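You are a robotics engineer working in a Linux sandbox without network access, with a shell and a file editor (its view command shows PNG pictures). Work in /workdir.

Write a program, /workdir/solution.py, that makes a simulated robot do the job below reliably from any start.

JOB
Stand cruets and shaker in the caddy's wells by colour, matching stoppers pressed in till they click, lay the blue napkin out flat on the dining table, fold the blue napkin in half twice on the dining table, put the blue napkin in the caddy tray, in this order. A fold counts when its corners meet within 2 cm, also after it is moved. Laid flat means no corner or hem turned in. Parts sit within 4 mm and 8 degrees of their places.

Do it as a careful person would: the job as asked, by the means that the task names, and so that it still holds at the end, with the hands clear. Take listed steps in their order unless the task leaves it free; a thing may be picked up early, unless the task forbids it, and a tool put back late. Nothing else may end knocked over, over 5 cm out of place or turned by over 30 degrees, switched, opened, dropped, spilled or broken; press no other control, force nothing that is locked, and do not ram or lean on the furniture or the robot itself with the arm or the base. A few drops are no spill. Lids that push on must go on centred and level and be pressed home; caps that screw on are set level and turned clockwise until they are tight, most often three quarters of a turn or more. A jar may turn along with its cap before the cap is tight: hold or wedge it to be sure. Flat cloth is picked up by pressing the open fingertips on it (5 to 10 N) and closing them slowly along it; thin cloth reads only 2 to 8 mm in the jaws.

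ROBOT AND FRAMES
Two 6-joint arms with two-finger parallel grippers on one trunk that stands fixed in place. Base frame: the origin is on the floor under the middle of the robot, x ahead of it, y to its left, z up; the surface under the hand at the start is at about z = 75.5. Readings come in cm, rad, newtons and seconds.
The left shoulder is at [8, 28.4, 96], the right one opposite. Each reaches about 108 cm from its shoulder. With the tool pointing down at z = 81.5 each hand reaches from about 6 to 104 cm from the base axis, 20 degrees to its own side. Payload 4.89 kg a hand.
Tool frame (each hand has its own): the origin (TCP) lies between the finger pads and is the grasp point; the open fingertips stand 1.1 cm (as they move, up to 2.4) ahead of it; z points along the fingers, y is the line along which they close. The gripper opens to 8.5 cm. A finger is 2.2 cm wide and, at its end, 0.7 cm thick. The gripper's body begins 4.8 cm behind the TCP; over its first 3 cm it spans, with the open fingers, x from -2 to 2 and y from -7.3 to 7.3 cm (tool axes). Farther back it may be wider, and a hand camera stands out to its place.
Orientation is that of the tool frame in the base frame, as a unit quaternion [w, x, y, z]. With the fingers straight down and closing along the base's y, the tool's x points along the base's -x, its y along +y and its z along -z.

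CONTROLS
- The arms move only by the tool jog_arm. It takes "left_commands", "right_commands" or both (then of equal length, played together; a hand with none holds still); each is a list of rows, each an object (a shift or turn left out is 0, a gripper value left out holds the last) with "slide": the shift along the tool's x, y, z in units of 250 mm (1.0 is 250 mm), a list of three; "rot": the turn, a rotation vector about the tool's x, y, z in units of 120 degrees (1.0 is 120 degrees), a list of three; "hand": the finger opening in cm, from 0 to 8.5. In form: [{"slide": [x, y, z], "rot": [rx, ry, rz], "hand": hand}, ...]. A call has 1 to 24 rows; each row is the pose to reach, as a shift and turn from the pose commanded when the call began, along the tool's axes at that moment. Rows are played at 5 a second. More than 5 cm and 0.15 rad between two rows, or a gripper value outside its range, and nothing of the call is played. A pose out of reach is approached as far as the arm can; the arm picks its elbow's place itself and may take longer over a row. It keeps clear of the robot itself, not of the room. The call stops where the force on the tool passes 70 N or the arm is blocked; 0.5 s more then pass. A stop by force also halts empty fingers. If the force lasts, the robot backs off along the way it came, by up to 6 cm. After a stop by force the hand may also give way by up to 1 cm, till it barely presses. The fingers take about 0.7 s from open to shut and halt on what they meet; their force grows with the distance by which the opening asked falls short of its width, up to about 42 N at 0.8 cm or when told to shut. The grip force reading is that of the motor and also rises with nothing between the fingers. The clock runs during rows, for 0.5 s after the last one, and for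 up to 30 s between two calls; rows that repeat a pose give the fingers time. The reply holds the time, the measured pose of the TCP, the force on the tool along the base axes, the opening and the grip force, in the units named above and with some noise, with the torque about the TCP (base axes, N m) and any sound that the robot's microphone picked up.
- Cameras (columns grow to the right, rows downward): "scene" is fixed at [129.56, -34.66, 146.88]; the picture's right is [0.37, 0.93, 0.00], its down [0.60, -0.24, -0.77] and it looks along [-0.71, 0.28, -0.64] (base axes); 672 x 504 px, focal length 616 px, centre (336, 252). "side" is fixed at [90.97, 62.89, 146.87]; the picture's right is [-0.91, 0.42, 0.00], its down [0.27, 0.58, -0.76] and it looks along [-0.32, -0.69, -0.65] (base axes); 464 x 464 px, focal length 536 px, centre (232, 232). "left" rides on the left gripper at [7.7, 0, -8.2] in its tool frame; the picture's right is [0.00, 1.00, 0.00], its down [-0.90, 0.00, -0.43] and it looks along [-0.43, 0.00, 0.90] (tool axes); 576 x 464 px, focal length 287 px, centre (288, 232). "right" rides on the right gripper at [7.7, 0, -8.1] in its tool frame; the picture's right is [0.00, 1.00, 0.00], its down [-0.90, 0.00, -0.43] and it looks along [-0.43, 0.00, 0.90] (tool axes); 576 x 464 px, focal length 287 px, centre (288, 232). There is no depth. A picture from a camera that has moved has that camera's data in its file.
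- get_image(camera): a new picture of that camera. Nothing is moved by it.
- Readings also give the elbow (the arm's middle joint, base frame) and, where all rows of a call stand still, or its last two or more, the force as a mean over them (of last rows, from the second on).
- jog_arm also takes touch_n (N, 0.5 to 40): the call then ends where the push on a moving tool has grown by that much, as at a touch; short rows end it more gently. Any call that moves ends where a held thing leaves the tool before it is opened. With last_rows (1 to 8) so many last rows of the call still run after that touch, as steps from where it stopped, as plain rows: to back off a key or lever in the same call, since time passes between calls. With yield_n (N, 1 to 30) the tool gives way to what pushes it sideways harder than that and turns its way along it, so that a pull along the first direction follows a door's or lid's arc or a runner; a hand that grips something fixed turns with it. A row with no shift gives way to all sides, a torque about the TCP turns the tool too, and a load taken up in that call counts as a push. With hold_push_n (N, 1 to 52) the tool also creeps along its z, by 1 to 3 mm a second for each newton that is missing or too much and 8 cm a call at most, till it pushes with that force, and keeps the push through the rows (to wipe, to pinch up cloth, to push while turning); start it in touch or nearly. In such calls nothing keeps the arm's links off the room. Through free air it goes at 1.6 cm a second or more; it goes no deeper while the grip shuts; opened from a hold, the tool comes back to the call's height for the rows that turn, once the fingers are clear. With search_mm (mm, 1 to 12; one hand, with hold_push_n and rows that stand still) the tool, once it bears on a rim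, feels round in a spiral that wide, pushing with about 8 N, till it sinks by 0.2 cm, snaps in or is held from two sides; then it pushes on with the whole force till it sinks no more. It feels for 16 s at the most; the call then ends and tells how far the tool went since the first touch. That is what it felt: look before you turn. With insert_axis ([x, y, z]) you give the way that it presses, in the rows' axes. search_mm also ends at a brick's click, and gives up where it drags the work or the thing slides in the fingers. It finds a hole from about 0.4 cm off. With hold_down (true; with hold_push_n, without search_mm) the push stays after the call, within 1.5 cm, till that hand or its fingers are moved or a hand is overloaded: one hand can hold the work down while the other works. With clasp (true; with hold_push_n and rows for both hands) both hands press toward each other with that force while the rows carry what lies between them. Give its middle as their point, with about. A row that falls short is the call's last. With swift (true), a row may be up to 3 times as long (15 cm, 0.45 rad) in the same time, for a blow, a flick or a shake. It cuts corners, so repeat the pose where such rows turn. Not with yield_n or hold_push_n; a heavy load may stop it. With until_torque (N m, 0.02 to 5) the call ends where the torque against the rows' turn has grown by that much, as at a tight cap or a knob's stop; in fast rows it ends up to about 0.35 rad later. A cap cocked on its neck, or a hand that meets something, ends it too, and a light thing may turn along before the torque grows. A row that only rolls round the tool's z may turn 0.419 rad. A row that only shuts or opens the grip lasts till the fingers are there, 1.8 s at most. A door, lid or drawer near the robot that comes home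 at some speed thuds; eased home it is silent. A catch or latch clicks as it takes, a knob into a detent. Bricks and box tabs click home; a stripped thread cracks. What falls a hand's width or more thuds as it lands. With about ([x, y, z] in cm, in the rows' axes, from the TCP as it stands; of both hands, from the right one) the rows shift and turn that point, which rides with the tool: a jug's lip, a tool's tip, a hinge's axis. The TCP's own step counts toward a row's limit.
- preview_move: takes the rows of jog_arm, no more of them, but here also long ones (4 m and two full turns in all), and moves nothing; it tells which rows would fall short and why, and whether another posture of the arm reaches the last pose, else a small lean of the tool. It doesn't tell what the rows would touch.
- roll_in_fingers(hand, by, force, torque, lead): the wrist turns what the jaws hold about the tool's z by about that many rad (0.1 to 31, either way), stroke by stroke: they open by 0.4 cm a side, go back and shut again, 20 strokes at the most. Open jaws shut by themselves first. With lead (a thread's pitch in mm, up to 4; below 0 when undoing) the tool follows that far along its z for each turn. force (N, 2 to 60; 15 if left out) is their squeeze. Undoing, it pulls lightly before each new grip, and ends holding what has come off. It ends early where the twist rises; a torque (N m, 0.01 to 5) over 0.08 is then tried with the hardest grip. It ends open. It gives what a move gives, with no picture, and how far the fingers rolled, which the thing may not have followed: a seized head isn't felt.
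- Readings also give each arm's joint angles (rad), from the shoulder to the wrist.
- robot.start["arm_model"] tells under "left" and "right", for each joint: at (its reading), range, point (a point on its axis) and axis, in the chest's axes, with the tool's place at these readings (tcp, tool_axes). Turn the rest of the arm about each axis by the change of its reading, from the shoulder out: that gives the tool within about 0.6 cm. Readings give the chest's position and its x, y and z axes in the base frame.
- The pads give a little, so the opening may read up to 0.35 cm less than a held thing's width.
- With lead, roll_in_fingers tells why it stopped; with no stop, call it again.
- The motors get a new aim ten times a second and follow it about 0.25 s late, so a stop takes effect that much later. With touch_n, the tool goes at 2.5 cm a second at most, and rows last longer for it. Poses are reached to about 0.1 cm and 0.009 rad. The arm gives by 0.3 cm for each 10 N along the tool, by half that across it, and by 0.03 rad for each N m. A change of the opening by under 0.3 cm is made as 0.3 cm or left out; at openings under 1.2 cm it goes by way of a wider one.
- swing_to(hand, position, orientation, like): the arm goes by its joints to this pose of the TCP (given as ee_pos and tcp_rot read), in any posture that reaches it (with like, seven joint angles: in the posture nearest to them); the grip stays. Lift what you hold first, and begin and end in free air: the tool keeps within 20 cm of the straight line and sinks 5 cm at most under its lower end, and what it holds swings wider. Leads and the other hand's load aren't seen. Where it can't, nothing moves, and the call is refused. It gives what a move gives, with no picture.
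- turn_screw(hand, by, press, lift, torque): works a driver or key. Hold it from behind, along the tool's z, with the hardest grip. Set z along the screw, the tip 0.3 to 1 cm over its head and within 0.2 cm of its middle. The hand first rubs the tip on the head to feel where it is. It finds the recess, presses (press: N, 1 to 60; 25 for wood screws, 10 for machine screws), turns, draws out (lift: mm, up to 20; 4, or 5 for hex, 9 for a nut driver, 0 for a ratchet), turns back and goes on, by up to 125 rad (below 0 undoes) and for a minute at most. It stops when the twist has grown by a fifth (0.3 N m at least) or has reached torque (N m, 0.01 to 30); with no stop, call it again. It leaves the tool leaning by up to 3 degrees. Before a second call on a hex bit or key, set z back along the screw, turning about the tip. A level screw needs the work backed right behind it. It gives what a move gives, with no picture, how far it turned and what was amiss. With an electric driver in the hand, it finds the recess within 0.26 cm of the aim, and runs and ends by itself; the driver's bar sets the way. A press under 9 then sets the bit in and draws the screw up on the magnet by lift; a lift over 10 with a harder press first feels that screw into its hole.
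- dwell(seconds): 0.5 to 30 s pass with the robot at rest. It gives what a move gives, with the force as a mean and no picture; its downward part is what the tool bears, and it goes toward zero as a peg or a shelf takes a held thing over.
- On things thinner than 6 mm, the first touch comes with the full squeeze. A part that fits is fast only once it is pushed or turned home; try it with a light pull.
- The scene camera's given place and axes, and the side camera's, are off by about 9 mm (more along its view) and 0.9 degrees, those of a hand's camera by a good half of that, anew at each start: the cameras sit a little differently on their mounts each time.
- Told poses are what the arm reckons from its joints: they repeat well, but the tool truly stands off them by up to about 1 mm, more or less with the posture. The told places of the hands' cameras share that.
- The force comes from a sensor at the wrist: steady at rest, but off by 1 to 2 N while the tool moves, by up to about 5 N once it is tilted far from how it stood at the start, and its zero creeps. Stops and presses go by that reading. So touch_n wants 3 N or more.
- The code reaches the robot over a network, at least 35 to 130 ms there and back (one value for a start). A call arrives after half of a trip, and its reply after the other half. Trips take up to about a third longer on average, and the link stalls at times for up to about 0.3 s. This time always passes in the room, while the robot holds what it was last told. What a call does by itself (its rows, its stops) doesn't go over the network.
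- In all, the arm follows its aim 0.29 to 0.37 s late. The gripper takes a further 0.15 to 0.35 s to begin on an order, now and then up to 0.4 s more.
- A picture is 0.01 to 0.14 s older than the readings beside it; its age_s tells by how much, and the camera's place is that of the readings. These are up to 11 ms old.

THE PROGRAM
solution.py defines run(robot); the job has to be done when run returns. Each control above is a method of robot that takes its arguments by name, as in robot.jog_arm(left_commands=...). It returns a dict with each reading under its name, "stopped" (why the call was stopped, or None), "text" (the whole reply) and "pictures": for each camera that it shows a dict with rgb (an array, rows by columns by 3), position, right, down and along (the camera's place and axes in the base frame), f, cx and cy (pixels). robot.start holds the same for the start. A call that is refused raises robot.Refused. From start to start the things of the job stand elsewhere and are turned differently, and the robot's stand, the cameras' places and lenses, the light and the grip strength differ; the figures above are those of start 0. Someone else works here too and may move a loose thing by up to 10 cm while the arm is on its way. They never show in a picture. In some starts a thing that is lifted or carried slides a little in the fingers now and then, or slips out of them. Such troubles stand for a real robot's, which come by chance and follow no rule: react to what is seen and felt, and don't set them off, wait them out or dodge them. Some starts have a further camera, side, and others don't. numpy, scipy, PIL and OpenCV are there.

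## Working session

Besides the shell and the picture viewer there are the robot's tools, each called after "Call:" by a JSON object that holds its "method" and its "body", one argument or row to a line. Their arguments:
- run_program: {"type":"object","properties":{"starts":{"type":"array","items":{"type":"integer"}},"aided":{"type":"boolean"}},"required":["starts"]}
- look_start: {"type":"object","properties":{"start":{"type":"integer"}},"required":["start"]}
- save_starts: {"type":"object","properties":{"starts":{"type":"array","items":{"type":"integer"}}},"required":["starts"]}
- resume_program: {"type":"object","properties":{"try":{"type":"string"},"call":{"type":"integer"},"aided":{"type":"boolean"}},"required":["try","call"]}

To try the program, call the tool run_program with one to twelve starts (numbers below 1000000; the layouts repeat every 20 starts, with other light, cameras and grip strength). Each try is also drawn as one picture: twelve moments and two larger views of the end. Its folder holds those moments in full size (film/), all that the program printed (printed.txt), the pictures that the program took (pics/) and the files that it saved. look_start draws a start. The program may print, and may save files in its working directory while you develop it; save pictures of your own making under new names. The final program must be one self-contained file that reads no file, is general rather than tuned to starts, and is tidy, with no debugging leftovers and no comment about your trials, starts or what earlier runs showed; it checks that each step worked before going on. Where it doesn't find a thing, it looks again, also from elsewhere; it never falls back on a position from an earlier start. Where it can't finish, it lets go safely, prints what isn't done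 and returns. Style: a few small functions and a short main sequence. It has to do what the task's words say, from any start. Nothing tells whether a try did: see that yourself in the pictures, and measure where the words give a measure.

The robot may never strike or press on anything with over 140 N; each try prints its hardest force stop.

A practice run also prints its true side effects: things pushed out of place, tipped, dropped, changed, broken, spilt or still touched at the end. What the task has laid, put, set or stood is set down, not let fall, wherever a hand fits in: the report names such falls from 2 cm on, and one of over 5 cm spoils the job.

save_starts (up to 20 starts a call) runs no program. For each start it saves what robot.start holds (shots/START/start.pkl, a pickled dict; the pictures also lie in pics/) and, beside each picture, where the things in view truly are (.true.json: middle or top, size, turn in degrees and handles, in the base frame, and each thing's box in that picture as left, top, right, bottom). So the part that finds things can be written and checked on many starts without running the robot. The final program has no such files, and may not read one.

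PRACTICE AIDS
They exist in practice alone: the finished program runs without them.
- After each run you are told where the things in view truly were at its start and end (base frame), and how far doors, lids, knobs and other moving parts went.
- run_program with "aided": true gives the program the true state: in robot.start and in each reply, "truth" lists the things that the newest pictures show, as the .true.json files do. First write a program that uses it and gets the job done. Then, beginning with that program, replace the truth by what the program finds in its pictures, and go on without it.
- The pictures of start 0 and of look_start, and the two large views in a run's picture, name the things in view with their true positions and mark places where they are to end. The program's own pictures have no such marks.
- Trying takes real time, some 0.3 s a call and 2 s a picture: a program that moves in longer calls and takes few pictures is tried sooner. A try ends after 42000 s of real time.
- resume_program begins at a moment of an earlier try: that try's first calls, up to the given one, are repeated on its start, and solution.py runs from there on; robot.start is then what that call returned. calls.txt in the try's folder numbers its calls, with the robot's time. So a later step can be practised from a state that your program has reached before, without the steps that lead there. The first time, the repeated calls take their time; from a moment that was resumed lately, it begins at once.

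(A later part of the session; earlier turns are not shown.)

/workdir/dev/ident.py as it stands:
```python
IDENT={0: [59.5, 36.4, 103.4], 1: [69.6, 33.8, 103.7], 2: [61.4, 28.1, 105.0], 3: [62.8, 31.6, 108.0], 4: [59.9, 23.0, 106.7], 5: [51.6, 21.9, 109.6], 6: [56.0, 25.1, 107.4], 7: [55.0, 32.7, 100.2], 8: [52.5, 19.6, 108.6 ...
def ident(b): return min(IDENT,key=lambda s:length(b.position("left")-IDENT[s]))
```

```bash
cd /workdir && cat src/a_base.py src/e_cloth.py
```

```text
from collections import namedtuple

import cv2
import numpy as np
from scipy.ndimage import gaussian_filter1d, minimum_filter1d
from scipy.optimize import least_squares, linear_sum_assignment
from scipy.spatial.transform import Rotation

TABLE = 75.5
HANDS = ('left', 'right')
SIDE = {'left': 1, 'right': -1}
ARM_BASE = {'left': np.array([6.0, 42.0]), 'right': np.array([6.0, -42.0])}
OPEN, SHUT = 8.5, 0.0
BLANK = (120, 65, 35)

Aim = namedtuple('Aim', 'xy z yaw lean grip', defaults=[None] * 5)


class Trouble(Exception):
    """A step did not work out."""


def unit(degrees):
    return np.array([np.cos(np.radians(degrees)), np.sin(np.radians(degrees))])


def bearing(v):
    return np.degrees(np.arctan2(v[1], v[0]))


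def length(v):
    return np.linalg.norm(v, axis=-1)


def wrapped(degrees):
    return (degrees + 180) % 360 - 180


def at_height(xy, z):
    xy = np.asarray(xy, float)
    return np.concatenate([xy, np.full(xy.shape[:-1] + (1,), z)], -1)


def fingertip(opening):
    """How far the fingertips stand ahead of the TCP."""
    return float(np.interp(opening, [0, 2.5, 4, 6, 8.5], [2.38, 2.37, 2.26, 1.89, 1.07]))


def tool_rotation(yaw, lean):
    """The tool points down, turned by yaw, with its top tipped toward lean (degrees)."""
    tipped = Rotation.from_rotvec([-lean[1], lean[0], 0], degrees=True)
    return tipped * Rotation.from_euler('yz', [180, yaw], degrees=True)


class Bot:
    """The robot with its latest readings and the corrections of its hand cameras."""

    def __init__(self, robot):
        self.robot = robot
        self.state = dict(robot.start)
        self.mount = {hand: np.zeros(6) for hand in HANDS}
        self.heard = ''

    def position(self, hand):
        return np.array(self.state[hand + '_ee_pos'], float)

    def rotation(self, hand):
        return Rotation.from_quat(np.roll(self.state[hand + '_tcp_rot'], -1))

    def opening(self, hand):
        return self.state[hand + '_grip_width']

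    def force(self, hand):
        return np.array(self.state[hand + '_ft_force'], float)

    def posture(self, hand):
        """x, y, z, yaw and lean of a tool, the yaw within the wrist's range."""
        rotation = self.rotation(hand)
        up = rotation.apply([0, 0, -1])
        lean = unit(bearing(up)) * np.degrees(np.arctan2(length(up[:2]), up[2]))
        yaw = (tool_rotation(0, lean).inv() * rotation).as_euler('zyx', degrees=True)[0]
        low = -180 - 30 * SIDE[hand]
        return np.r_[self.position(hand), (-yaw - low) % 360 + low, lean]

    def rows(self, hand, steps):
        origin, back = self.position(hand), self.rotation(hand).inv()
        return [{'slide': (back.apply(pose[:3] - origin) / 25).tolist(),
                 'rot': ((back * tool_rotation(pose[3], pose[4:])).as_rotvec(degrees=True) / 120).tolist(),
                 **({} if grip is None else {'hand': float(grip)})} for pose, grip in steps]

    def steps(self, paths, step):
        """Cuts the hands' ways from aim to aim into rows that they play together."""
        last = {hand: self.posture(hand) for hand in paths}
        steps = {hand: [] for hand in paths}
        for aims in zip(*paths.values()):
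            legs = {}
            for hand, aim in zip(paths, aims):
                goal = last[hand].copy()
                for part, value in zip((slice(2), 2, 3, slice(4, 6)), aim):
                    goal[part] = goal[part] if value is None else value
                legs[hand] = goal - last[hand]
            count = int(max(max(length(leg[:3]) / step, (abs(leg[3]) + length(leg[4:])) / 7.5)
                            for leg in legs.values())) + 1
            for hand, aim in zip(paths, aims):
                steps[hand] += [(last[hand] + legs[hand] * (k + 1) / count, aim.grip) for k in range(count)]
                last[hand] = last[hand] + legs[hand]
        return steps

    def move(self, paths, step=4.0, **options):
        """Takes each hand through its aims; returns why it was stopped, or None."""
        steps = self.steps(paths, step)
        self.heard = ''
        for first in range(0, len(steps[next(iter(paths))]), 24):
            rows = {hand + '_commands': self.rows(hand, steps[hand][first:first + 24]) for hand in paths}
            try:
                reply = self.robot.jog_arm(**rows, **options)
            except self.robot.Refused as refusal:
                raise Trouble(f'a move was refused: {refusal}')
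            self.state.update(reply)
            self.heard += reply.get('heard') or ''
            if reply['stopped']:
                return reply['stopped']
            lag = max(length(self.position(hand) - steps[hand][:first + 24][-1][0][:3]) for hand in paths)
            if lag > 2 and 'hold_push_n' not in options:
                raise Trouble('an arm did not get to where it was sent')
        return None

    def go(self, hand, *aims, **options):
        return self.move({hand: aims}, **options)

    def wait(self, seconds):
        self.state.update(self.robot.dwell(seconds=seconds))

    def view(self, camera):
        reply = self.robot.get_image(camera=camera)
        self.state.update(reply)
        view = View(reply['pictures'][camera], self.mount.get(camera, np.zeros(6)))
        if camera in HANDS:
            view.hide_fingers(self.position(camera), self.rotation(camera), self.opening(camera))
        return view


class View:
    """A picture and its camera, corrected by a shift and a turn in the camera's own axes."""

    def __init__(self, picture, mount):
        self.picture, self.rgb, self.masked = picture, picture['rgb'], picture['rgb'].copy()
        axes = np.array([picture['right'], picture['down'], picture['along']], float).T
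        self.eye = np.asarray(picture['position'], float) + axes @ mount[:3]
        self.axes = axes @ Rotation.from_rotvec(mount[3:]).as_matrix()
        self.f, self.centre = picture['f'], np.array([picture['cx'], picture['cy']]) - 0.5

    def hide_fingers(self, position, rotation, opening):
        """Paints over the camera's own hand in the masked copy of the picture."""
        gap, tip = opening / 2 - 0.3, fingertip(opening) + 0.3
        for side in (1, -1):
            box = [(x, side * y, z) for x in (-1.6, 1.6)
                   for y, z in ((gap, tip), (gap + 1.8, tip), (gap + 3.5, -1.5), (8, -4), (min(gap, 2), -4))]
            corners = self.pixels(position + rotation.apply(box))
            cv2.fillConvexPoly(self.masked, cv2.convexHull(np.int32(corners)), BLANK)

    def pixels(self, points):
        local = (points - self.eye) @ self.axes
        return self.centre + self.f * local[..., :2] / np.maximum(local[..., 2:], 1e-3)

    def on_plane(self, pixels, z):
        rays = at_height((pixels - self.centre) / self.f, 1.0) @ self.axes.T
        return (self.eye + rays * (z - self.eye[2]) / rays[..., 2:])[..., :2]

    def sample(self, points, image=None):
        u, v = np.moveaxis(self.pixels(points).astype(np.float32), -1, 0)
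        return cv2.remap(self.rgb if image is None else image, u, v, cv2.INTER_LINEAR, borderValue=BLANK)


def grid(centre, half, cell):
    offsets = np.arange(-round(half / cell), round(half / cell) + 1) * cell
    return np.asarray(centre) + np.stack(np.meshgrid(offsets, offsets, indexing='ij'), -1)


NAPKIN = 29.5

Corner = namedtuple('Corner', 'score xy inward')
Bite = namedtuple('Bite', 'xy yaw opening')


def napkin_outline(view, near, z=TABLE + 0.2):
    """The napkin's outline, anticlockwise, a point each millimetre, taken half way up the edge's blur."""
    points = grid(near, 30, 0.1)
    image = view.sample(at_height(points, z), view.masked).astype(np.float32)
    rough = np.uint8(likeness(image, 'blue') > 0.5)
    blueness = cv2.GaussianBlur(image[..., 2] - image[..., 0], (0, 0), 1.5)
    inside, outside = (cv2.erode(mask, np.ones((9, 9))).astype(np.float32) for mask in (rough, 1 - rough))
    cloth, ground = (cv2.GaussianBlur(blueness * mask, (0, 0), 8) / (cv2.GaussianBlur(mask, (0, 0), 8) + 1e-6)
                     for mask in (inside, outside))
    outline = largest_patch((inside > 0) | (outside == 0) & (blueness > (cloth + ground) / 2), points)
    if area(outline) < 40:
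        raise Trouble('the napkin is not in view')
    outline = gaussian_filter1d(outline, 1.5, axis=0, mode='wrap')
    outline = outline if cv2.contourArea(np.float32(outline), True) > 0 else outline[::-1]
    way = np.cumsum(length(outline - np.roll(outline, 1, 0)))
    return np.stack([np.interp(np.arange(0, way[-1], 0.1), way, part) for part in outline.T], -1)


def sharp_corners(outline):
    """The outline's tips in their order, scored by how much they look like a corner of the cloth."""
    def legs(reach):
        return ((np.roll(outline, shift, 0) - outline) @ [1, 1j] for shift in (-reach, reach))

    (ahead, behind), (near_ahead, near_behind) = legs(30), legs(10)
    wide, narrow = (np.angle(b / a, deg=True) % 360 for a, b in ((ahead, behind), (near_ahead, near_behind)))
    straight = ramp(np.minimum(abs(ahead), abs(behind)), 2.3, 2.85)
    scores = 0.05 + straight * np.exp(-((wide - 88) / 35) ** 2) * ramp(narrow, 145, 115)
    tips = np.flatnonzero((narrow == minimum_filter1d(narrow, 40, mode='wrap')) & (narrow < 165))
    return [Corner(scores[k], outline[k], np.angle(ahead[k], deg=True) + wide[k] / 2) for k in tips]


def best_edge(outline):
    """The two tips, left one first, that are most likely the ends of one hem."""
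    corners, pairs = sharp_corners(outline), []
    for k, first in enumerate(corners):
        between = 0
        for second in corners[k + 1:] + corners[:k]:
            hem = second.xy - first.xy
            fits = ramp(length(hem), 12, 24) * ramp(length(hem), 35, 31) * (1.5 + abs(hem[1]) / length(hem))
            pairs.append((first.score * second.score * (1.1 - between) * fits, first, second))
            between = max(between, second.score)
    _, first, second = max(pairs, key=lambda pair: pair[0])
    return sorted((first, second), key=lambda corner: -corner.xy[1])


def see_napkin(bot, near, height=36):
    """Looks at the napkin from right above, with the other hand out of the way."""
    park(bot, 'left')
    for _ in range(3):
        outline = napkin_outline(look(bot, 'right', near, height), near)
        middle = box_of(outline)[0].origin
        if length(middle - near) < 6:
            break
        near = middle
    return outline


def gather(bot, bites, push=7):
    """Presses the open fingertips on the cloth and closes them slowly along it."""
    bot.move({hand: [Aim(bite.xy, None, bite.yaw, (0, 0), bite.opening), Aim(z=TABLE + 5)]
              for hand, bite in bites.items()})
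    for hand, bite in bites.items():
        bot.go(hand, Aim(z=TABLE + fingertip(bite.opening) - 0.6), step=0.4, touch_n=4)
    count = int(1.5 * max(bite.opening for bite in bites.values()))
    bot.move({hand: [Aim(z=bot.position(hand)[2] + fingertip(grip) - fingertip(bite.opening), grip=grip)
                     for grip in (bite.opening, *np.linspace(bite.opening, 1.3, count), SHUT, SHUT)]
              for hand, bite in bites.items()}, hold_push_n=push)


def holding(bot, hands):
    return [hand for hand in hands if bot.opening(hand) > 0.1]


def spread_back(bot, ways, opening, drag=(0, 0)):
    """Opens the fingers on the table so that the outer one draws the gathered cloth out flat, and lifts them."""
    grips = (SHUT, SHUT, *np.arange(1.3, opening, 0.7), opening, opening)
    bot.move({hand: [Aim(bot.position(hand)[:2] + way * grip / 2, grip=grip) for grip in grips]
              + [Aim(bot.position(hand)[:2] + way * opening / 2 + drag), Aim()]
              for hand, way in ways.items()}, step=0.8, hold_push_n=4)
    bot.move({hand: [Aim(z=TABLE + 13)] for hand in ways}, step=2)


def trail_down(bot, ends, heading, drop, travel, lean=0, floor=TABLE):
    """Lays hanging cloth down by drawing it along the heading; the fingertips stop over the ends."""
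    way, (across, up) = unit(heading), fingertip(SHUT) * unit(90 - lean)
    course = ((0, drop + 2), (0.3, 0.85 * drop), (0.6, 0.5 * drop), (0.82, 0.18 * drop), (0.92, 1), (1, 0.3 + lean / 60))
    paths = {hand: [Aim(end + way * ((part - 1) * travel + across), floor + height + up, lean=way * lean)
                    for part, height in course] for hand, end in ends.items()}
    bot.move({hand: path[:1] for hand, path in paths.items()}, step=2.5)
    bot.move({hand: path[1:] for hand, path in paths.items()}, step=1.8)


def pull_taut(bot):
    """Moves the hands apart till the hem between them is just taut; returns how far apart they are."""
    def pull():
        bot.wait(0.5)
        return (bot.force('right') - bot.force('left'))[1] / 2

    slack, middle = pull(), (bot.position('left') + bot.position('right'))[:2] / 2
    bot.move({hand: [Aim(middle + (0, 15 * SIDE[hand]))] for hand in HANDS}, step=0.25, touch_n=3)
    return length(bot.position('left') - bot.position('right')) - np.clip(pull() - slack - 0.5, 0, 6) / 5


def shake_out(bot, outline, site):
    """Lifts the napkin by the ends of a hem, lets it hang open and trails it down on the site."""
    corners = dict(zip(HANDS, best_edge(outline)))
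    hem = corners['left'].xy - corners['right'].xy
    ahead = 1 if unit(bearing(hem) + 90) @ (outline.mean(0) - corners['right'].xy) > 0 else -1
    if length(hem) < 19:
        del corners[min(corners, key=lambda hand: corners[hand].score)]
    outward = {hand: bearing((ahead, SIDE[hand])) for hand in corners}
    bites, yaws = {}, {}
    for hand, corner in corners.items():
        turn = wrapped(outward[hand] + 180 - corner.inward)
        yaws[hand] = (corner.inward + turn / 2) % 180 - 90 + turn / 2
        bites[hand] = Bite(corner.xy + 3.0 * unit(corner.inward), yaws[hand] - turn, 4.0)
    gather(bot, bites)
    if len(holding(bot, bites)) < len(bites):
        bot.move({hand: [Aim(grip=4), Aim(), Aim(z=TABLE + 13)] for hand in bites})
        return
    start, span = site - (ahead * 12, 0), 19 * (len(bites) - 1)
    bot.move({hand: [Aim(z=TABLE + 14), Aim(start + (0, SIDE[hand] * span / 2), TABLE + NAPKIN + 4, yaws[hand])]
              for hand in bites}, step=2.5)
    if len(holding(bot, bites)) == 2:
        span = pull_taut(bot)
    ends = {hand: site + (ahead * (NAPKIN / 2 - 5.5), SIDE[hand] * span / 2) for hand in bites}
    trail_down(bot, ends, 90 - 90 * ahead, NAPKIN - 3, NAPKIN)
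    spread_back(bot, {hand: unit(outward[hand]) for hand in bites}, 4.4, (2 * ahead, 0))
```

```bash
cd /workdir && cat dev/cl.py dev/e33.py dev/hook.py dev/mk.sh dev/sh.py
```

```text
def nap(b,tag,cams=('scene',)):
    for c in cams: pic(b,c,tag)
    t=truth(b,'blue napkin')
    if not t: return None
    K=np.array(t['own_corners']); d=lambda i,j: round(float(length(K[i]-K[j])),1)
    note(tag,'t',round(b.state['t']),'open',t['lies_open'],'top',t['top_z'],'AD BC AB DC AC BD',d(0,3),d(1,2),d(0,1),d(2,3),d(0,2),d(1,3),K.tolist(),b.opening('left'),b.opening('right'))
    return K
def quickcal(b):
    T={t['name']:t for t in b.state['truth']}; cd=T['table caddy']; F=Frame(np.array(cd['centre'][:2]),cd['yaw']+90); F=Frame(F.outer([-3.1,0]),F.heading)
    L=[(np.array(t['centre'][:2]),t['foot_top_z'][1],(CRUET if 'cruet' in n else STOPPER).rims) for n,t in T.items() if 'cruet' in n or 'stopper' in n]
    calibrate(b,{'left':L,'right':[(w,RIM,RING) for w in F.outer(WELLS)]}); note('mount',b.mount['left'],b.mount['right']); [p.update(tag='cal') for p in LOG]
    return F,np.array(T['dining table']['top'][:2])
def corners_of(o,heading):
    l=Frame(o.mean(0),heading).inner(o)
    return np.array([o[np.argmax(l@d)] for d in ([-1,-1],[-1,1],[1,1],[1,-1])])
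def rel(b,tag,cam='scene'):
    pic(b,cam,tag); t=truth(b,'blue napkin')
    if not t: note(tag,'unseen'); return
    K=np.array(t['own_corners']); d=lambda i,j:'%.1f(%.1f %.1f %.1f)'%(length(K[i]-K[j]),*(K[j]-K[i]))
    note('REL',tag,'AD',d(0,3),'BC',d(1,2),*(['AB',d(0,1),'DC',d(3,2),'MAX %.1f'%length(K[:,None]-K).max()] if length(K[0]-K[1])<20 else []),'top',t['top_z'],b.opening('left'),b.opening('right'))
_move=Bot.move
def _chk(self,paths,step=4.,**o):
    goal={h:v[-1][0] for h,v in self.steps(paths,step).items()}; r=_move(self,paths,step,**o)
    for h in paths:
        if not o and length(self.position(h)-goal[h][:3])>0.7: note('SHORT',h,goal[h],self.posture(h),r)
    return r
Bot.move=_chk
def release(b,hs,w=2.5):
    b.move({h:[Aim(grip=w),Aim()] for h in hs})
    b.move({h:[Aim(*(lambda p:(p[:2],p[2]))(b.position(h)+b.rotation(h).apply([0,0,-4]))),Aim(z=90,lean=(0,0))] for h in hs},step=2)

def seen(b,near,tag,H=36):
    TAG[0]=tag; o=see_napkin(b,near,H); F,h=box_of(o); K=nap(b,tag,())
    note('   box',tag,F.origin,F.heading,2*h,'area',area(o)/NAPKIN**2,'fill',area(o)/h.prod()/4,'gap',K is not None and np.array([length(o-k[:2]).min() for k in K])); return o
def flatten(b,site):
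    for k in range(4):
        o=seen(b,site,'flat')
        if area(o)/NAPKIN**2>FLAT: return o
        shake_out(b,o,site); note('openings',b.opening('left'),b.opening('right'))
    raise Trouble('not flat')
_taut=pull_taut
def pull_taut(b):
    r=_taut(b); note('taut',r,length(b.position('left')-b.position('right')),b.force('right')-b.force('left')); pic(b,'side','taut'); return r
_gather=gather
def gather(b,bites,*a,**k):
    _gather(b,bites,*a,**k); note('gather',[(h,round(q.yaw),b.opening(h)) for h,q in bites.items()])
    for h in bites: pic(b,h,'gather')
def run(robot):
    b=Bot(robot)
    try: job(b)
    except Trouble as t: print('TROUBLE',t); note('TROUBLE',t)
    finally: dump()
FLAT=0.96
def ok(b,paths):
    rows={h+'_commands':b.rows(h,[(np.r_[p],None) for p in v]) for h,v in paths.items()}
    t=b.robot.preview_move(**rows)['text']; PT.add(t[:200]); return t
PT=set()
def previews(b):
    b.move({h:[Aim((63,14*SIDE[h]),95,-90*SIDE[h],(0,0),0)] for h in HANDS})
    def test(mid,psi,half,yaws,d,ln):
        P={h:[[*(mid+SIDE[h]*(half+e)*unit(a)+t*unit(d)),z,a+yaws[h],*(unit(d)*l)] for a,e,t,z,l in ((90,4,0,95,0),((90+psi)/2,2,0,95,0),(psi,0,0,95,0),(psi,0,-9,93,ln),(psi,0,0,86,ln),(psi,0,7.5,78.4,ln),(psi,0,7.5,88,0))] for h in HANDS}
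        return ok(b,P)
    out={}
    for mid in ((63,0),(63,-15),(73,-10)):
        for psi in (30,45,60,120,135,150):
            for nm,half,yaws in (('wide',12.7,{'left':-180,'right':0}),('tight',6,{'left':-180,'right':0})):
                for d in (psi-90,psi+90):
                    for ln in (0,15,30): out[mid,psi,nm,d-psi,ln]=test(np.array(mid),psi,half,yaws,d,ln)
    _pk.dump(out,open('prev.pkl','wb'))
def job(b):
    s=ident(b)
    if s==0: return previews(b)
    V={1:(5,8.5),3:(4.5,7),4:(5,6),5:(6,8.5)}[s]; note(V); W1,W2=V
    caddy,tb=quickcal(b); e=tb[0]-40; site=np.array([e+17.5,tb[1]+0.5])
    o=flatten(b,site); A,B,C,D=Q=corners_of(o,box_of(o)[0].heading); v=unit(bearing(B+C-A-D))
    gather(b,{'left':Bite((B+C)/2-2*v,bearing(v),W1),'right':Bite((A+D)/2+2*v,bearing(-v),W1)})
    half=length(b.position('left')-b.position('right'))/2
    b.move({k:[Aim(z=TABLE+18),Aim(site+(0,SIDE[k]*half),yaw=90*SIDE[k])] for k in HANDS},step=2); rel(b,'hang1')
    trail_down(b,{k:site+(-6.5,SIDE[k]*half) for k in HANDS},180,14.7-W1/2,19,30); rel(b,'down1'); release(b,HANDS)
    o=seen(b,site,'half'); rel(b,'half','right'); A,B,C,D=Q=corners_of(o,box_of(o)[0].heading)
    gather(b,{'right':Bite(Q.mean(0),bearing(A+D-B-C)+90,W2)},10); rel(b,'pinch2','right')
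    b.go('right',Aim(z=TABLE+17),Aim(yaw=-90),step=1.5); rel(b,'hang2')
    trail_down(b,{'right':site+(-6.5,0)},180,14.7-W2/2,19,30); rel(b,'down2'); release(b,['right'])
    o=seen(b,site,'quarter',30); rel(b,'quarter','right'); A,B,C,D=Q=corners_of(o,box_of(o)[0].heading); u=unit(bearing(C+D-A-B))
    W=5; sp=(A+B)/2+1.7*u
    b.go('right',Aim(sp,84,bearing(u)-90,grip=W),Aim(z=80.5)); b.go('right',Aim(z=77),step=.4,touch_n=4)
    b.go('right',*[Aim(sp+u*(W-g)/2,grip=g) for g in (W,W,4.4,3.8,3.2,2.6,2,1.3,0,0)],hold_push_n=8); rel(b,'pinch3','right')
    b.go('right',Aim(z=TABLE+22),Aim(caddy.origin,yaw=caddy.heading-90),step=2); rel(b,'hang3')
    trail_down(b,{'right':caddy.outer([-5.3,0])},caddy.heading+180,12.5,14,20,CADDY_FLOOR+.2); rel(b,'down3'); release(b,['right'],2)
    TAG[0]='tray'; look(b,'right',caddy.origin,28); rel(b,'end','right')


import pickle as _pk
LOG=[]; TAG=['']
_view=Bot.view
def _logview(self,camera):
    v=_view(self,camera); p=dict(v.picture,cam=camera,tag=TAG[0],truth=self.state.get('truth'),mount=self.mount.get(camera,np.zeros(6)).copy(),t=self.state['t'])
    if camera in HANDS: p['posture']=self.posture(camera); p['w']=self.opening(camera)
    LOG.append(p); return v
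Bot.view=_logview
def pic(b,cam,tag): TAG[0]=tag; return b.view(cam)
def truth(b,n): return next((t for t in b.state.get('truth') or [] if t['name']==n),None)
def dump(): _pk.dump(LOG,open('log.pkl','wb'))
def note(*a): print(*[np.round(x,2).tolist() if isinstance(x,(np.ndarray,float,np.floating)) else x for x in a],file=open('notes.txt','a'))
cd /workdir; cat src/[a-y]_*.py dev/hook.py dev/ident.py "${@}" > solution.py; python -m py_compile solution.py
from ev import *
# usage: sh.py run tags(comma; tag or cam:tag) width [half]
run,tags,w=sys.argv[1],sys.argv[2].split(','),int(sys.argv[3]); half=float(sys.argv[4]) if len(sys.argv)>4 else 20
ims=[];T=[]
fs=sorted(sum((glob.glob(f'/workdir/runs/{r}*/log.pkl') for r in run.split(',')),[]),key=lambda f:int(f.split('start')[1].split('/')[0]))
for f in fs:
    L=pickle.load(open(f,'rb'))
    for tg in tags:
        k=-1
        if '#' in tg: tg,k=tg.split('#'); k=int(k)
        P=[p for p in L if tg in(p['tag'],p['cam']+':'+p['tag'])]
        if not P or k>=len(P): ims.append(np.zeros((300,300,3))); T.append(''); continue
        p=P[k]; v=mkview(p); t=next((t for t in p['truth'] or [] if t['name']=='blue napkin'),None)
        if t: c=np.array(t['centre'])
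        else:
            m=likeness(v.masked,'blue')>.5; c=at_height(v.on_plane(np.median(np.argwhere(m),0)[::-1],76),76) if m.any() else np.array([65,0,76])
        if p['cam'] in HANDS and p['posture'][2]>88: im=v.sample(at_height(grid(c[:2],half,half/200)[::-1,::-1],75.8))
        elif p['cam'] in HANDS: im=v.rgb[:,56:520]
        else: im=cv2.getRectSubPix(v.rgb,(int(2*half*v.f/length(c-v.eye)),)*2,tuple(map(float,v.pixels(c))))
        ims.append(im); T.append(f.split('start')[1].split('/')[0]+' '+tg)
ims[0]=cv2.resize(ims[0],(300,300))
mont(ims,len(tags) if len(tags)>3 else len(tags)*(8//len(tags) if len(tags)>1 else 6),w,tags=T)
```

```bash
cd /workdir && sh dev/mk.sh dev/cl.py dev/e33.py && cat src/b_find.py src/c_survey.py
```

```text
# Outlines of the parts: (height, radius) from the foot up, the span that has the part's
# colour, and the circles that show on top of it.
Shape = namedtuple('Shape', 'outline coloured rims')
CRUET = Shape([(0, 1.9), (5.4, 1.9), (6.6, 1.15), (8.0, 1.1)], (0, 8.0), (1.1, 0.68))
SHAKER = Shape([(0, 1.9), (4.1, 1.9), (5.0, 1.35), (5.9, 1.35), (6.4, 0.9)], (0, 5.0), (0.9,))
STOPPER = Shape([(0, 0.65), (0.8, 0.65), (0.81, 1.1), (1.75, 1.1), (2.0, 0.92)], (0.8, 2.0), (0.92,))

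Sighting = namedtuple('Sighting', 'score xy tilt heading')


def ramp(values, zero, one):
    return np.clip((values - zero) / (one - zero), 0, 1)


def likeness(image, colour):
    """How much each pixel looks like the colour, from 0 to 1."""
    red, green, blue = np.moveaxis(cv2.GaussianBlur(image.astype(np.float32), (0, 0), 1), -1, 0)
    light = np.maximum(np.maximum(red, green), blue)
    warm = (red - blue) / (light + 12)
    if colour == 'red':
        return ramp((green - blue) / np.maximum(red - blue, 1), 0.24, 0.14) * ramp((red - green) / (light + 12), 0.2, 0.4)
    if colour == 'green':
        return ramp((green - np.maximum(red, blue)) / (light + 12), -0.05, 0.08)
    if colour == 'blue':
        return ramp(-warm, 0.05, 0.2)
    if colour == 'yellow':
        return ramp((green - blue) / (light + 12), 0.35, 0.5) * ramp(green / (red + 1), 0.68, 0.76)
    grey = ramp(warm, 0.42, 0.22) * ramp(warm, -0.25, -0.1) * ramp((green - red) / (light + 12), 0.15, 0.08)
    return grey * (ramp(light, 90, 140) if colour == 'white' else ramp(light, 140, 90))


def edges(image, floor):
    """Edge strength and doubled edge direction as complex numbers of size up to 1."""
    down, across = np.gradient(cv2.GaussianBlur(image.astype(np.float32), (0, 0), 1.1), axis=(0, 1))
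    doubled = np.atleast_3d((down + 1j * across) ** 2).sum(2)
    size = np.sqrt(np.abs(doubled))
    return doubled / (size * (size + floor) + 1e-9)


def correlate(image, kernel):
    return sum(cv2.filter2D(part(image).astype(np.float32), -1, part(kernel).astype(np.float32),
                            borderType=cv2.BORDER_CONSTANT) for part in (np.real, np.imag))


def peak(scores):
    return np.unravel_index(np.argmax(scores), scores.shape)


def find_circles(view, near, z, radii, reach, cell=0.04):
    """Score and centre of the best set of level, concentric circles at height z."""
    points = grid(near, reach + max(radii) + 0.3, cell)
    offsets = grid((0, 0), max(radii) + 0.2, cell) @ [1, 1j]
    weights = sum(np.exp(-0.5 * ((abs(offsets) - radius) / (1.5 * cell)) ** 2) for radius in radii)
    kernel = weights / weights.sum() * np.exp(2j * np.angle(offsets))
    scores = correlate(edges(16 * np.sqrt(view.sample(at_height(points, z))), 150 * cell), kernel)
    best = peak(scores * (length(points - near) <= reach))
    return scores[best], points[best]


def height_of(shape):
    return shape.outline[-1][0]


def middle_height(shape, tilt):
    """How high the middle of a part lies above what it rests on."""
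    up, out = np.cos(np.radians(tilt)), np.sin(np.radians(tilt))
    return max(radius * out - (h - height_of(shape) / 2) * up for h, radius in shape.outline)


def draw(view, shape, middle, tilt, heading, plane, cell):
    """Shades of the part's faces, and its coloured area, as seen on a level grid of points."""
    frame = Rotation.from_euler('yz', [tilt, heading], degrees=True)
    ring = unit(np.arange(0, 360, 15)).T
    shades, paint = np.zeros((2,) + plane.shape[:2], np.float32)

    def fill(circles, shade, coloured):
        points = middle + frame.apply(np.vstack([at_height(ring * r, h - height_of(shape) / 2) for h, r in circles]))
        flat = (view.on_plane(view.pixels(points), plane[0, 0, 2]) - plane[0, 0, :2]) / cell
        hull = cv2.convexHull(np.int32(16 * flat[:, ::-1]))
        cv2.fillConvexPoly(shades, hull, shade, shift=4)
        cv2.fillConvexPoly(paint, hull, float(coloured), shift=4)

    sections = list(zip(shape.outline, shape.outline[1:]))
    top_in_view = frame.apply([0, 0, 1]) @ (view.eye - middle) > 0
    for low, high in sections if top_in_view else sections[::-1]:
        coloured = shape.coloured[0] <= low[0] and high[0] <= shape.coloured[1]
        fill([low, high], 1.0 if coloured else 2.0, coloured)
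    for k, radius in enumerate(shape.rims if top_in_view else ()):
        fill([(height_of(shape), radius)], 2.0 - k, k == 0 and shape is not SHAKER)
    return shades, paint


def match(view, shape, colour, place, floor, poses):
    """Which of the poses best explains the colour and the edges about a place."""
    cell, size = (0.07, 3.2) if shape is STOPPER else (0.14, 8.5)
    plane = at_height(grid(place, size, cell), floor + shape.outline[0][1])
    like, seen = likeness(view.sample(plane, view.masked), colour), edges(16 * np.sqrt(view.sample(plane)), 4)
    pixels, close = view.pixels(plane), length(plane[..., :2] - place) < 0.3 * size
    sightings = []
    for tilt, heading in poses:
        z = floor + middle_height(shape, tilt)
        middle = at_height(view.on_plane(pixels[len(pixels) // 2, len(pixels) // 2], z), z)
        shades, paint = draw(view, shape, middle, tilt, heading, plane, cell)
        wide, narrow = (cv2.dilate(np.float32(shades > 0), np.ones((n, n))) for n in (11, 3))
        lines = edges(shades, 0.1)
        contrast = correlate(like, paint / paint.sum() - (wide - narrow) / (wide - narrow).sum())
        scores = np.sqrt(ramp(contrast, 0, 1)) * correlate(seen, lines / abs(lines).sum()) * close
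        sightings.append(Sighting(scores.max(), view.on_plane(pixels[peak(scores)], z), tilt, heading))
    return max(sightings, key=lambda sighting: sighting.score)


def candidates(view, shape, colour, near, reach, floor):
    """Places within reach of near where the colour stands out at the part's size."""
    cell, radius = 0.2, max(r for _, r in shape.outline)
    points = grid(near, reach + 4, cell)
    like = likeness(view.sample(at_height(points, floor + shape.outline[0][1]), view.masked), colour)
    blobs = cv2.GaussianBlur(like, (0, 0), 0.7 * radius / cell) - cv2.GaussianBlur(like, (0, 0), 1.6 * radius / cell)
    blobs *= (blobs == cv2.dilate(blobs, np.ones((9, 9)))) * (length(points - near) < reach + 3)
    return points[blobs > 0.05][np.argsort(-blobs[blobs > 0.05])[:8]]


def sight(view, shape, colour, near, reach, floor_at, allowed=lambda xy: True):
    """The part's most likely pose in the picture: standing, lying or on its head."""
    level, slanted = ((0, 180), (63, 90)) if shape is STOPPER else ((0,), (90,))

    def poses(headings):
        return [(tilt, 0) for tilt in level] + [(tilt, heading) for tilt in slanted for heading in headings]

    rough = [(match(view, shape, colour, place, floor_at(place), poses(range(0, 360, 30))), place)
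             for place in candidates(view, shape, colour, near, reach, floor_at(near))]
    rough = [pair for pair in rough if allowed(pair[0].xy)]
    if not rough:
        return Sighting(0, np.asarray(near), 0, 0)
    best = max(rough, key=lambda pair: pair[0].score)[0]
    middle = at_height(best.xy, floor_at(best.xy) + middle_height(shape, best.tilt))
    place = view.on_plane(view.pixels(middle), floor_at(best.xy) + shape.outline[0][1])
    return match(view, shape, colour, place, floor_at(best.xy), poses(range(0, 360, 10)))


# The caddy: a tray with a row of four wells ahead of it. Places are given from the tray's middle.
RIM, CADDY_FLOOR = TABLE + 3.0, TABLE + 0.6
TRAY_HALF, WALL = np.array([9.3, 10.0]), 0.8
WELLS = np.array([(13.3, 5.2 * k) for k in (-1.5, -0.5, 0.5, 1.5)])
RING = (2.0, 2.3)
BOTTLES = {'black': CRUET, 'red': CRUET, 'green': SHAKER, 'white': CRUET}


class Frame(namedtuple('Frame', 'origin heading')):
    """A place and a direction on the table."""

    def axes(self):
        return np.array([unit(self.heading), unit(self.heading + 90)])

    def outer(self, local):
        return self.origin + np.asarray(local) @ self.axes()

    def inner(self, xy):
        return (np.asarray(xy) - self.origin) @ self.axes().T


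def match_caddy(view, near, reach, headings, cell):
    """Score and frame of the best fit of the caddy's rims to the picture's edges."""
    points = grid(near, reach + 19, cell)
    seen = edges(16 * np.sqrt(view.sample(at_height(points, RIM))), 4)
    fits = []
    for heading in headings:
        local = Frame(np.zeros(2), heading).inner(grid((0, 0), 19, cell))
        walls = abs((abs(local) - TRAY_HALF).max(-1) - WALL / 2) - WALL / 2
        rings = abs(length(local[:, :, None] - WELLS).min(-1) - np.mean(RING)) - np.ptp(RING) / 2
        lines = edges(ramp(np.minimum(walls, rings), cell / 2, -cell / 2), 0.1)
        scores = correlate(seen, lines / abs(lines).sum()) * (length(points - near) <= reach)
        fits.append((scores.max(), Frame(points[peak(scores)], heading)))
    return max(fits, key=lambda fit: fit[0])


def find_caddy(view, near, reach):
    _, rough = match_caddy(view, near, reach, range(-180, 180, 4), 0.3)
    return match_caddy(view, rough.origin, 1.5, rough.heading + np.arange(-4, 4.1, 0.5), 0.12)


def well_colours(view, caddy):
    """Which well has which colour."""
    rings = caddy.outer(WELLS)[:, None] + np.mean(RING) * unit(np.arange(0, 360, 6)).T
    likes = [view.sample(at_height(rings, RIM - 0.2), likeness(view.rgb, colour)).mean(1) for colour in BOTTLES]
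    return dict(zip(BOTTLES, linear_sum_assignment(likes, maximize=True)[1]))


def largest_patch(mask, points):
    """The outline of the largest patch of a mask over a grid of points; empty if there is none."""
    patches = cv2.morphologyEx(np.uint8(mask), cv2.MORPH_OPEN, np.ones((3, 3)))
    contours = cv2.findContours(patches, cv2.RETR_EXTERNAL, cv2.CHAIN_APPROX_NONE)[0]
    if not contours:
        return np.zeros((0, 2))
    columns, rows = max(contours, key=cv2.contourArea)[:, 0].T
    return points[rows, columns]


def area(outline):
    return cv2.contourArea(np.float32(outline)) if len(outline) else 0.0


def box_of(outline):
    """Frame and half sides of the smallest rectangle round an outline, heading most nearly along x."""
    heading = (cv2.minAreaRect(np.float32(outline))[2] + 45) % 90 - 45
    turned = Frame(np.zeros(2), heading)
    low, high = turned.inner(outline).min(0), turned.inner(outline).max(0)
    return Frame(turned.outer((low + high) / 2), heading), (high - low) / 2


def look_aim(hand, xy, height, yaw):
    """Where a hand has a place in good view from so high above the table."""
    offset = xy + unit(yaw) * (7.7 - 0.18 * height) - ARM_BASE[hand]
    within_reach = ARM_BASE[hand] + offset * min(1, 82 / length(offset))
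    return Aim(within_reach, TABLE + height - 8.2, yaw, (0, 0), OPEN)


def look(bot, hand, xy, height=32, yaw=0):
    aim = look_aim(hand, xy, height, yaw)
    bot.go(hand, Aim(z=max(bot.position(hand)[2], min(aim.z, 94))), aim, Aim())
    return bot.view(hand)


def calibrate(bot, marks):
    """Finds how the hand cameras sit on their mounts from circles (xy, z, radii) seen from several sides."""
    views = {hand: [] for hand in marks}
    middles = {hand: np.mean([mark[0] for mark in marks[hand]], 0) for hand in marks}
    for shift, height, yaw in (((0, 0), 26, -90), ((0, 11), 34, 0), ((-5, -9), 26, 0), ((0, 0), 26, 90)):
        bot.move({hand: [look_aim(hand, middles[hand] + shift, height, yaw), Aim()] for hand in marks})
        for hand in marks:
            views[hand].append(bot.view(hand).picture)
    for hand in marks:
        bot.mount[hand], _ = fit_mount(views[hand], marks[hand])


def fit_mount(pictures, marks):
    """The camera's correction under which all pictures agree on the marks' places, and how well they do."""
    fit = np.r_[np.zeros(6), np.ravel([mark[0] for mark in marks])]
    for reach in (1.8, 0.5):
        seen = []
        for picture in pictures:
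            view = View(picture, fit[:6])
            for k, (_, z, radii) in enumerate(marks):
                score, xy = find_circles(view, fit[6 + 2 * k:8 + 2 * k], z, radii, reach)
                seen += [(picture, k, view.pixels(at_height(xy, z)), z)] if score > 0.15 else []

        def misses(x):
            gaps = [View(picture, x[:6]).on_plane(pixel, z) - x[6 + 2 * k:8 + 2 * k] for picture, k, pixel, z in seen]
            return np.r_[np.ravel(gaps) / 0.05, x[:3] / 0.5, x[3:6] / 0.009]

        fit = least_squares(misses, least_squares(misses, fit, loss='soft_l1').x, loss='cauchy').x
    return fit[:6], (abs(misses(fit)[:-6]) < 3).sum() / (2 * len(pictures) * len(marks))


def park(bot, hand):
    rest = np.array([55, 52 * SIDE[hand]])
    if length(bot.position(hand)[:2] - rest) > 1:
        bot.go(hand, Aim(z=max(bot.position(hand)[2], 94)), Aim(rest, 100, 0, (0, 0), OPEN))
```

Call:
{"method": "run_program", "body": {
  "starts": [0,1,3,4,5],
  "aided": true
}}

```text
start 0: the program ran to its end; ended at 22 s after 217 calls; force stops 0; side effects: none; picture: runs/025_start0/film.png
truly, at the start (base frame, cm): table caddy middle [66.0, -36.0, 77.0], turned -90.0 degrees; soy cruet middle [63.3, 21.5, 80.0], turned -90.0 degrees; vinegar cruet middle [70.8, 30.5, 80.0], turned -90.0 degrees; chili cruet middle [70.8, 21.5, 80.0], turned -90.0 degrees; sesame shaker middle [63.3, 30.5, 79.2], turned -90.0 degrees; black stopper middle [55.8, 31.6, 77.0], turned -90.0 degrees; white stopper middle [55.8, 20.6, 77.0], turned -90.0 degrees; red stopper middle [55.8, 26.1, 77.0], turned -90.0 degrees; blue napkin middle [66.5, -2.9, 77.4], its own corners [[57.6, -9.1, 75.7], [60.0, -0.1, 75.6], [64.3, 11.3, 77.3], [77.2, -8.7, 75.6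]], 33% lying open; dining table top [85.0, -5.0, 75.5], turned 90.0 degrees; caddy tray top [62.9, -36.0, 76.1], turned -90.0 degrees; yellow drying tray middle [62.8, 26.0, 76.0], turned -90.0 degrees
truly, at the end (base frame, cm): table caddy middle [66.0, -36.0, 77.0], turned -90.0 degrees; soy cruet middle [63.3, 21.5, 80.0], turned -90.0 degrees; vinegar cruet middle [70.8, 30.5, 80.0], turned -90.0 degrees; chili cruet middle [70.8, 21.5, 80.0], turned -90.0 degrees; sesame shaker middle [63.3, 30.5, 79.2], turned -90.0 degrees; black stopper middle [55.8, 31.6, 77.0], turned -90.0 degrees; white stopper middle [55.8, 20.6, 77.0], turned -90.0 degrees; red stopper middle [55.8, 26.1, 77.0], turned -90.0 degrees; blue napkin middle [66.5, -2.9, 77.4], its own corners [[57.6, -9.1, 75.7], [60.0, -0.1, 75.6], [64.3, 11.3, 77.3], [77.2, -8.7, 75.6]], 33% lying open; dining table top [85.0, -5.0, 75.5], turned 90.0 degrees; caddy tray top [62.9, -36.0, 76.1], turned -90.0 degrees; yellow drying tray middle [62.8, 26.0, 76.0], turned -90.0 degrees

start 1: the program ran to its end; ended at 165 s after 72 calls; force stops 0; side effects: none; picture: runs/025_start1/film.png
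truly, at the start (base frame, cm): table caddy middle [66.2, -32.2, 77.0], turned -87.0 degrees; soy cruet middle [66.9, 27.5, 80.0], turned -94.0 degrees; vinegar cruet middle [75.1, 35.9, 80.0], turned -94.0 degrees; chili cruet middle [74.4, 26.9, 80.0], turned -94.0 degrees; sesame shaker middle [67.6, 36.5, 79.2], turned -94.0 degrees; black stopper middle [60.2, 38.0, 77.0], turned -94.0 degrees; white stopper middle [59.4, 27.0, 77.0], turned -94.0 degrees; red stopper middle [59.8, 32.5, 77.0], turned -94.0 degrees; blue napkin middle [66.5, 2.1, 77.4], its own corners [[57.6, -4.1, 75.7], [60.0, 4.9, 75.6], [64.3, 16.3, 77.3], [77.2, -3.7, 75.6]], 33% lying open; dining table top [85.0, 0.0, 75.5], turned 90.0 degrees; caddy tray top [63.1, -32.3, 76.1], turned -87.0 degrees; yellow drying tray middle [66.8, 32.0, 76.0], turned -94.0 degrees
truly, at the end (base frame, cm): table caddy middle [66.2, -32.2, 77.0], turned -87.0 degrees; soy cruet middle [66.9, 27.5, 80.0], turned -94.0 degrees; vinegar cruet middle [75.1, 35.9, 80.0], turned -94.0 degrees; chili cruet middle [74.4, 26.9, 80.0], turned -94.0 degrees; sesame shaker middle [67.6, 36.5, 79.2], turned -94.0 degrees; black stopper middle [60.2, 38.0, 77.0], turned -94.0 degrees; white stopper middle [59.4, 27.0, 77.0], turned -94.0 degrees; red stopper middle [59.8, 32.5, 77.0], turned -94.0 degrees; blue napkin middle [63.5, 1.6, 75.6], its own corners [[50.8, -13.8, 75.8], [49.3, 14.2, 75.7], [76.8, 17.0, 75.8], [78.0, -11.1, 75.7]], 97% lying open; dining table top [85.0, 0.0, 75.5], turned 90.0 degrees; caddy tray top [63.1, -32.3, 76.1], turned -87.0 degrees; yellow drying tray middle [66.8, 32.0, 76.0], turned -94.0 degrees
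TROUBLE not flat

start 3: the program ran to its end; ended at 102 s after 47 calls; force stops 0; side effects: none; picture: runs/025_start3/film.png
truly, at the start (base frame, cm): table caddy middle [65.7, -36.7, 77.0], turned -91.0 degrees; soy cruet middle [63.9, 22.6, 80.0], turned -102.0 degrees; vinegar cruet middle [73.2, 29.8, 80.0], turned -102.0 degrees; chili cruet middle [71.3, 21.0, 80.0], turned -102.0 degrees; sesame shaker middle [65.8, 31.4, 79.2], turned -102.0 degrees; black stopper middle [58.7, 34.0, 77.0], turned -102.0 degrees; white stopper middle [56.4, 23.2, 77.0], turned -102.0 degrees; red stopper middle [57.6, 28.6, 77.0], turned -102.0 degrees; blue napkin middle [66.5, -2.9, 77.4], its own corners [[57.6, -9.1, 75.7], [60.0, -0.1, 75.6], [64.3, 11.3, 77.3], [77.2, -8.7, 75.6]], 33% lying open; dining table top [85.0, -5.0, 75.5], turned 90.0 degrees; caddy tray top [62.6, -36.6, 76.1], turned -91.0 degrees; yellow drying tray middle [64.4, 27.1, 76.0], turned -102.0 degrees
truly, at the end (base frame, cm): table caddy middle [65.7, -36.7, 77.0], turned -91.0 degrees; soy cruet middle [63.9, 22.6, 80.0], turned -102.0 degrees; vinegar cruet middle [73.2, 29.8, 80.0], turned -102.0 degrees; chili cruet middle [71.3, 21.0, 80.0], turned -102.0 degrees; sesame shaker middle [65.8, 31.4, 79.2], turned -102.0 degrees; black stopper middle [58.7, 34.0, 77.0], turned -102.0 degrees; white stopper middle [56.4, 23.2, 77.0], turned -102.0 degrees; red stopper middle [57.6, 28.6, 77.0], turned -102.0 degrees; blue napkin middle [62.9, -5.8, 75.6], its own corners [[49.8, -21.8, 75.6], [48.7, 6.5, 75.6], [75.6, 8.5, 76.0], [77.7, -18.6, 75.6]], 94% lying open; dining table top [85.0, -5.0, 75.5], turned 90.0 degrees; caddy tray top [62.6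, -36.6, 76.1], turned -91.0 degrees
TROUBLE an arm did not get to where it was sent

start 4: the program ran to its end; ended at 108 s after 47 calls; force stops 0; side effects: none; picture: runs/025_start4/film.png
truly, at the start (base frame, cm): table caddy middle [65.8, -36.9, 77.0], turned -92.0 degrees; soy cruet middle [65.0, 22.8, 80.0], turned -93.0 degrees; vinegar cruet middle [72.9, 31.5, 80.0], turned -93.0 degrees; chili cruet middle [72.5, 22.5, 80.0], turned -93.0 degrees; sesame shaker middle [65.4, 31.8, 79.2], turned -93.0 degrees; black stopper middle [57.9, 33.2, 77.0], turned -93.0 degrees; white stopper middle [57.4, 22.2, 77.0], turned -93.0 degrees; red stopper middle [57.7, 27.7, 77.0], turned -93.0 degrees; blue napkin middle [66.5, -2.9, 77.4], its own corners [[57.6, -9.1, 75.7], [60.0, -0.1, 75.6], [64.3, 11.3, 77.3], [77.2, -8.7, 75.6]], 33% lying open; dining table top [85.0, -5.0, 75.5], turned 90.0 degrees; caddy tray top [62.7, -36.8, 76.1], turned -92.0 degrees; yellow drying tray middle [64.7, 27.4, 76.0], turned -93.0 degrees
truly, at the end (base frame, cm): table caddy middle [65.8, -36.9, 77.0], turned -92.0 degrees; soy cruet middle [65.0, 22.8, 80.0], turned -93.0 degrees; vinegar cruet middle [72.9, 31.5, 80.0], turned -93.0 degrees; chili cruet middle [72.5, 22.5, 80.0], turned -93.0 degrees; sesame shaker middle [65.4, 31.8, 79.2], turned -93.0 degrees; black stopper middle [57.9, 33.2, 77.0], turned -93.0 degrees; white stopper middle [57.4, 22.2, 77.0], turned -93.0 degrees; red stopper middle [57.7, 27.7, 77.0], turned -93.0 degrees; blue napkin middle [62.6, -5.2, 75.6], its own corners [[49.7, -21.1, 75.6], [48.2, 6.3, 75.6], [75.3, 9.5, 76.1], [77.5, -18.0, 75.8]], 95% lying open; dining table top [85.0, -5.0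, 75.5], turned 90.0 degrees; caddy tray top [62.7, -36.8, 76.1], turned -92.0 degrees
TROUBLE an arm did not get to where it was sent

start 5: the program ran to its end; ended at 262 s after 112 calls; force stops 0; side effects: none; picture: runs/025_start5/film.png
truly, at the start (base frame, cm): table caddy middle [64.9, -42.2, 77.0], turned -93.0 degrees; soy cruet middle [63.0, 17.6, 80.0], turned -96.0 degrees; vinegar cruet middle [71.4, 25.8, 80.0], turned -96.0 degrees; chili cruet middle [70.5, 16.9, 80.0], turned -96.0 degrees; sesame shaker middle [63.9, 26.6, 79.2], turned -96.0 degrees; black stopper middle [56.5, 28.3, 77.0], turned -96.0 degrees; white stopper middle [55.4, 17.4, 77.0], turned -96.0 degrees; red stopper middle [56.0, 22.9, 77.0], turned -96.0 degrees; blue napkin middle [66.5, -7.9, 77.4], its own corners [[57.6, -14.1, 75.7], [60.0, -5.1, 75.6], [64.3, 6.3, 77.3], [77.2, -13.7, 75.6]], 33% lying open; dining table top [85.0, -10.0, 75.5], turned 90.0 degrees; caddy tray top [61.8, -42.1, 76.1], turned -93.0 degrees; yellow drying tray middle [62.9, 22.2, 76.0], turned -96.0 degrees
truly, at the end (base frame, cm): table caddy middle [64.9, -42.2, 77.0], turned -93.0 degrees; soy cruet middle [63.0, 17.6, 80.0], turned -96.0 degrees; vinegar cruet middle [71.4, 25.8, 80.0], turned -96.0 degrees; chili cruet middle [70.5, 16.9, 80.0], turned -96.0 degrees; sesame shaker middle [63.9, 26.6, 79.2], turned -96.0 degrees; black stopper middle [56.5, 28.3, 77.0], turned -96.0 degrees; white stopper middle [55.4, 17.4, 77.0], turned -96.0 degrees; red stopper middle [56.0, 22.9, 77.0], turned -96.0 degrees; blue napkin middle [61.1, -42.2, 76.8], its own corners [[69.2, -48.5, 76.2], [66.7, -48.5, 76.3], [66.2, -49.8, 76.2], [65.8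, -48.6, 76.2]], 26% lying open; dining table top [85.0, -10.0, 75.5], turned 90.0 degrees; caddy tray top [61.8, -42.1, 76.1], turned -93.0 degrees; yellow drying tray middle [62.9, 22.2, 76.0], turned -96.0 degrees
```

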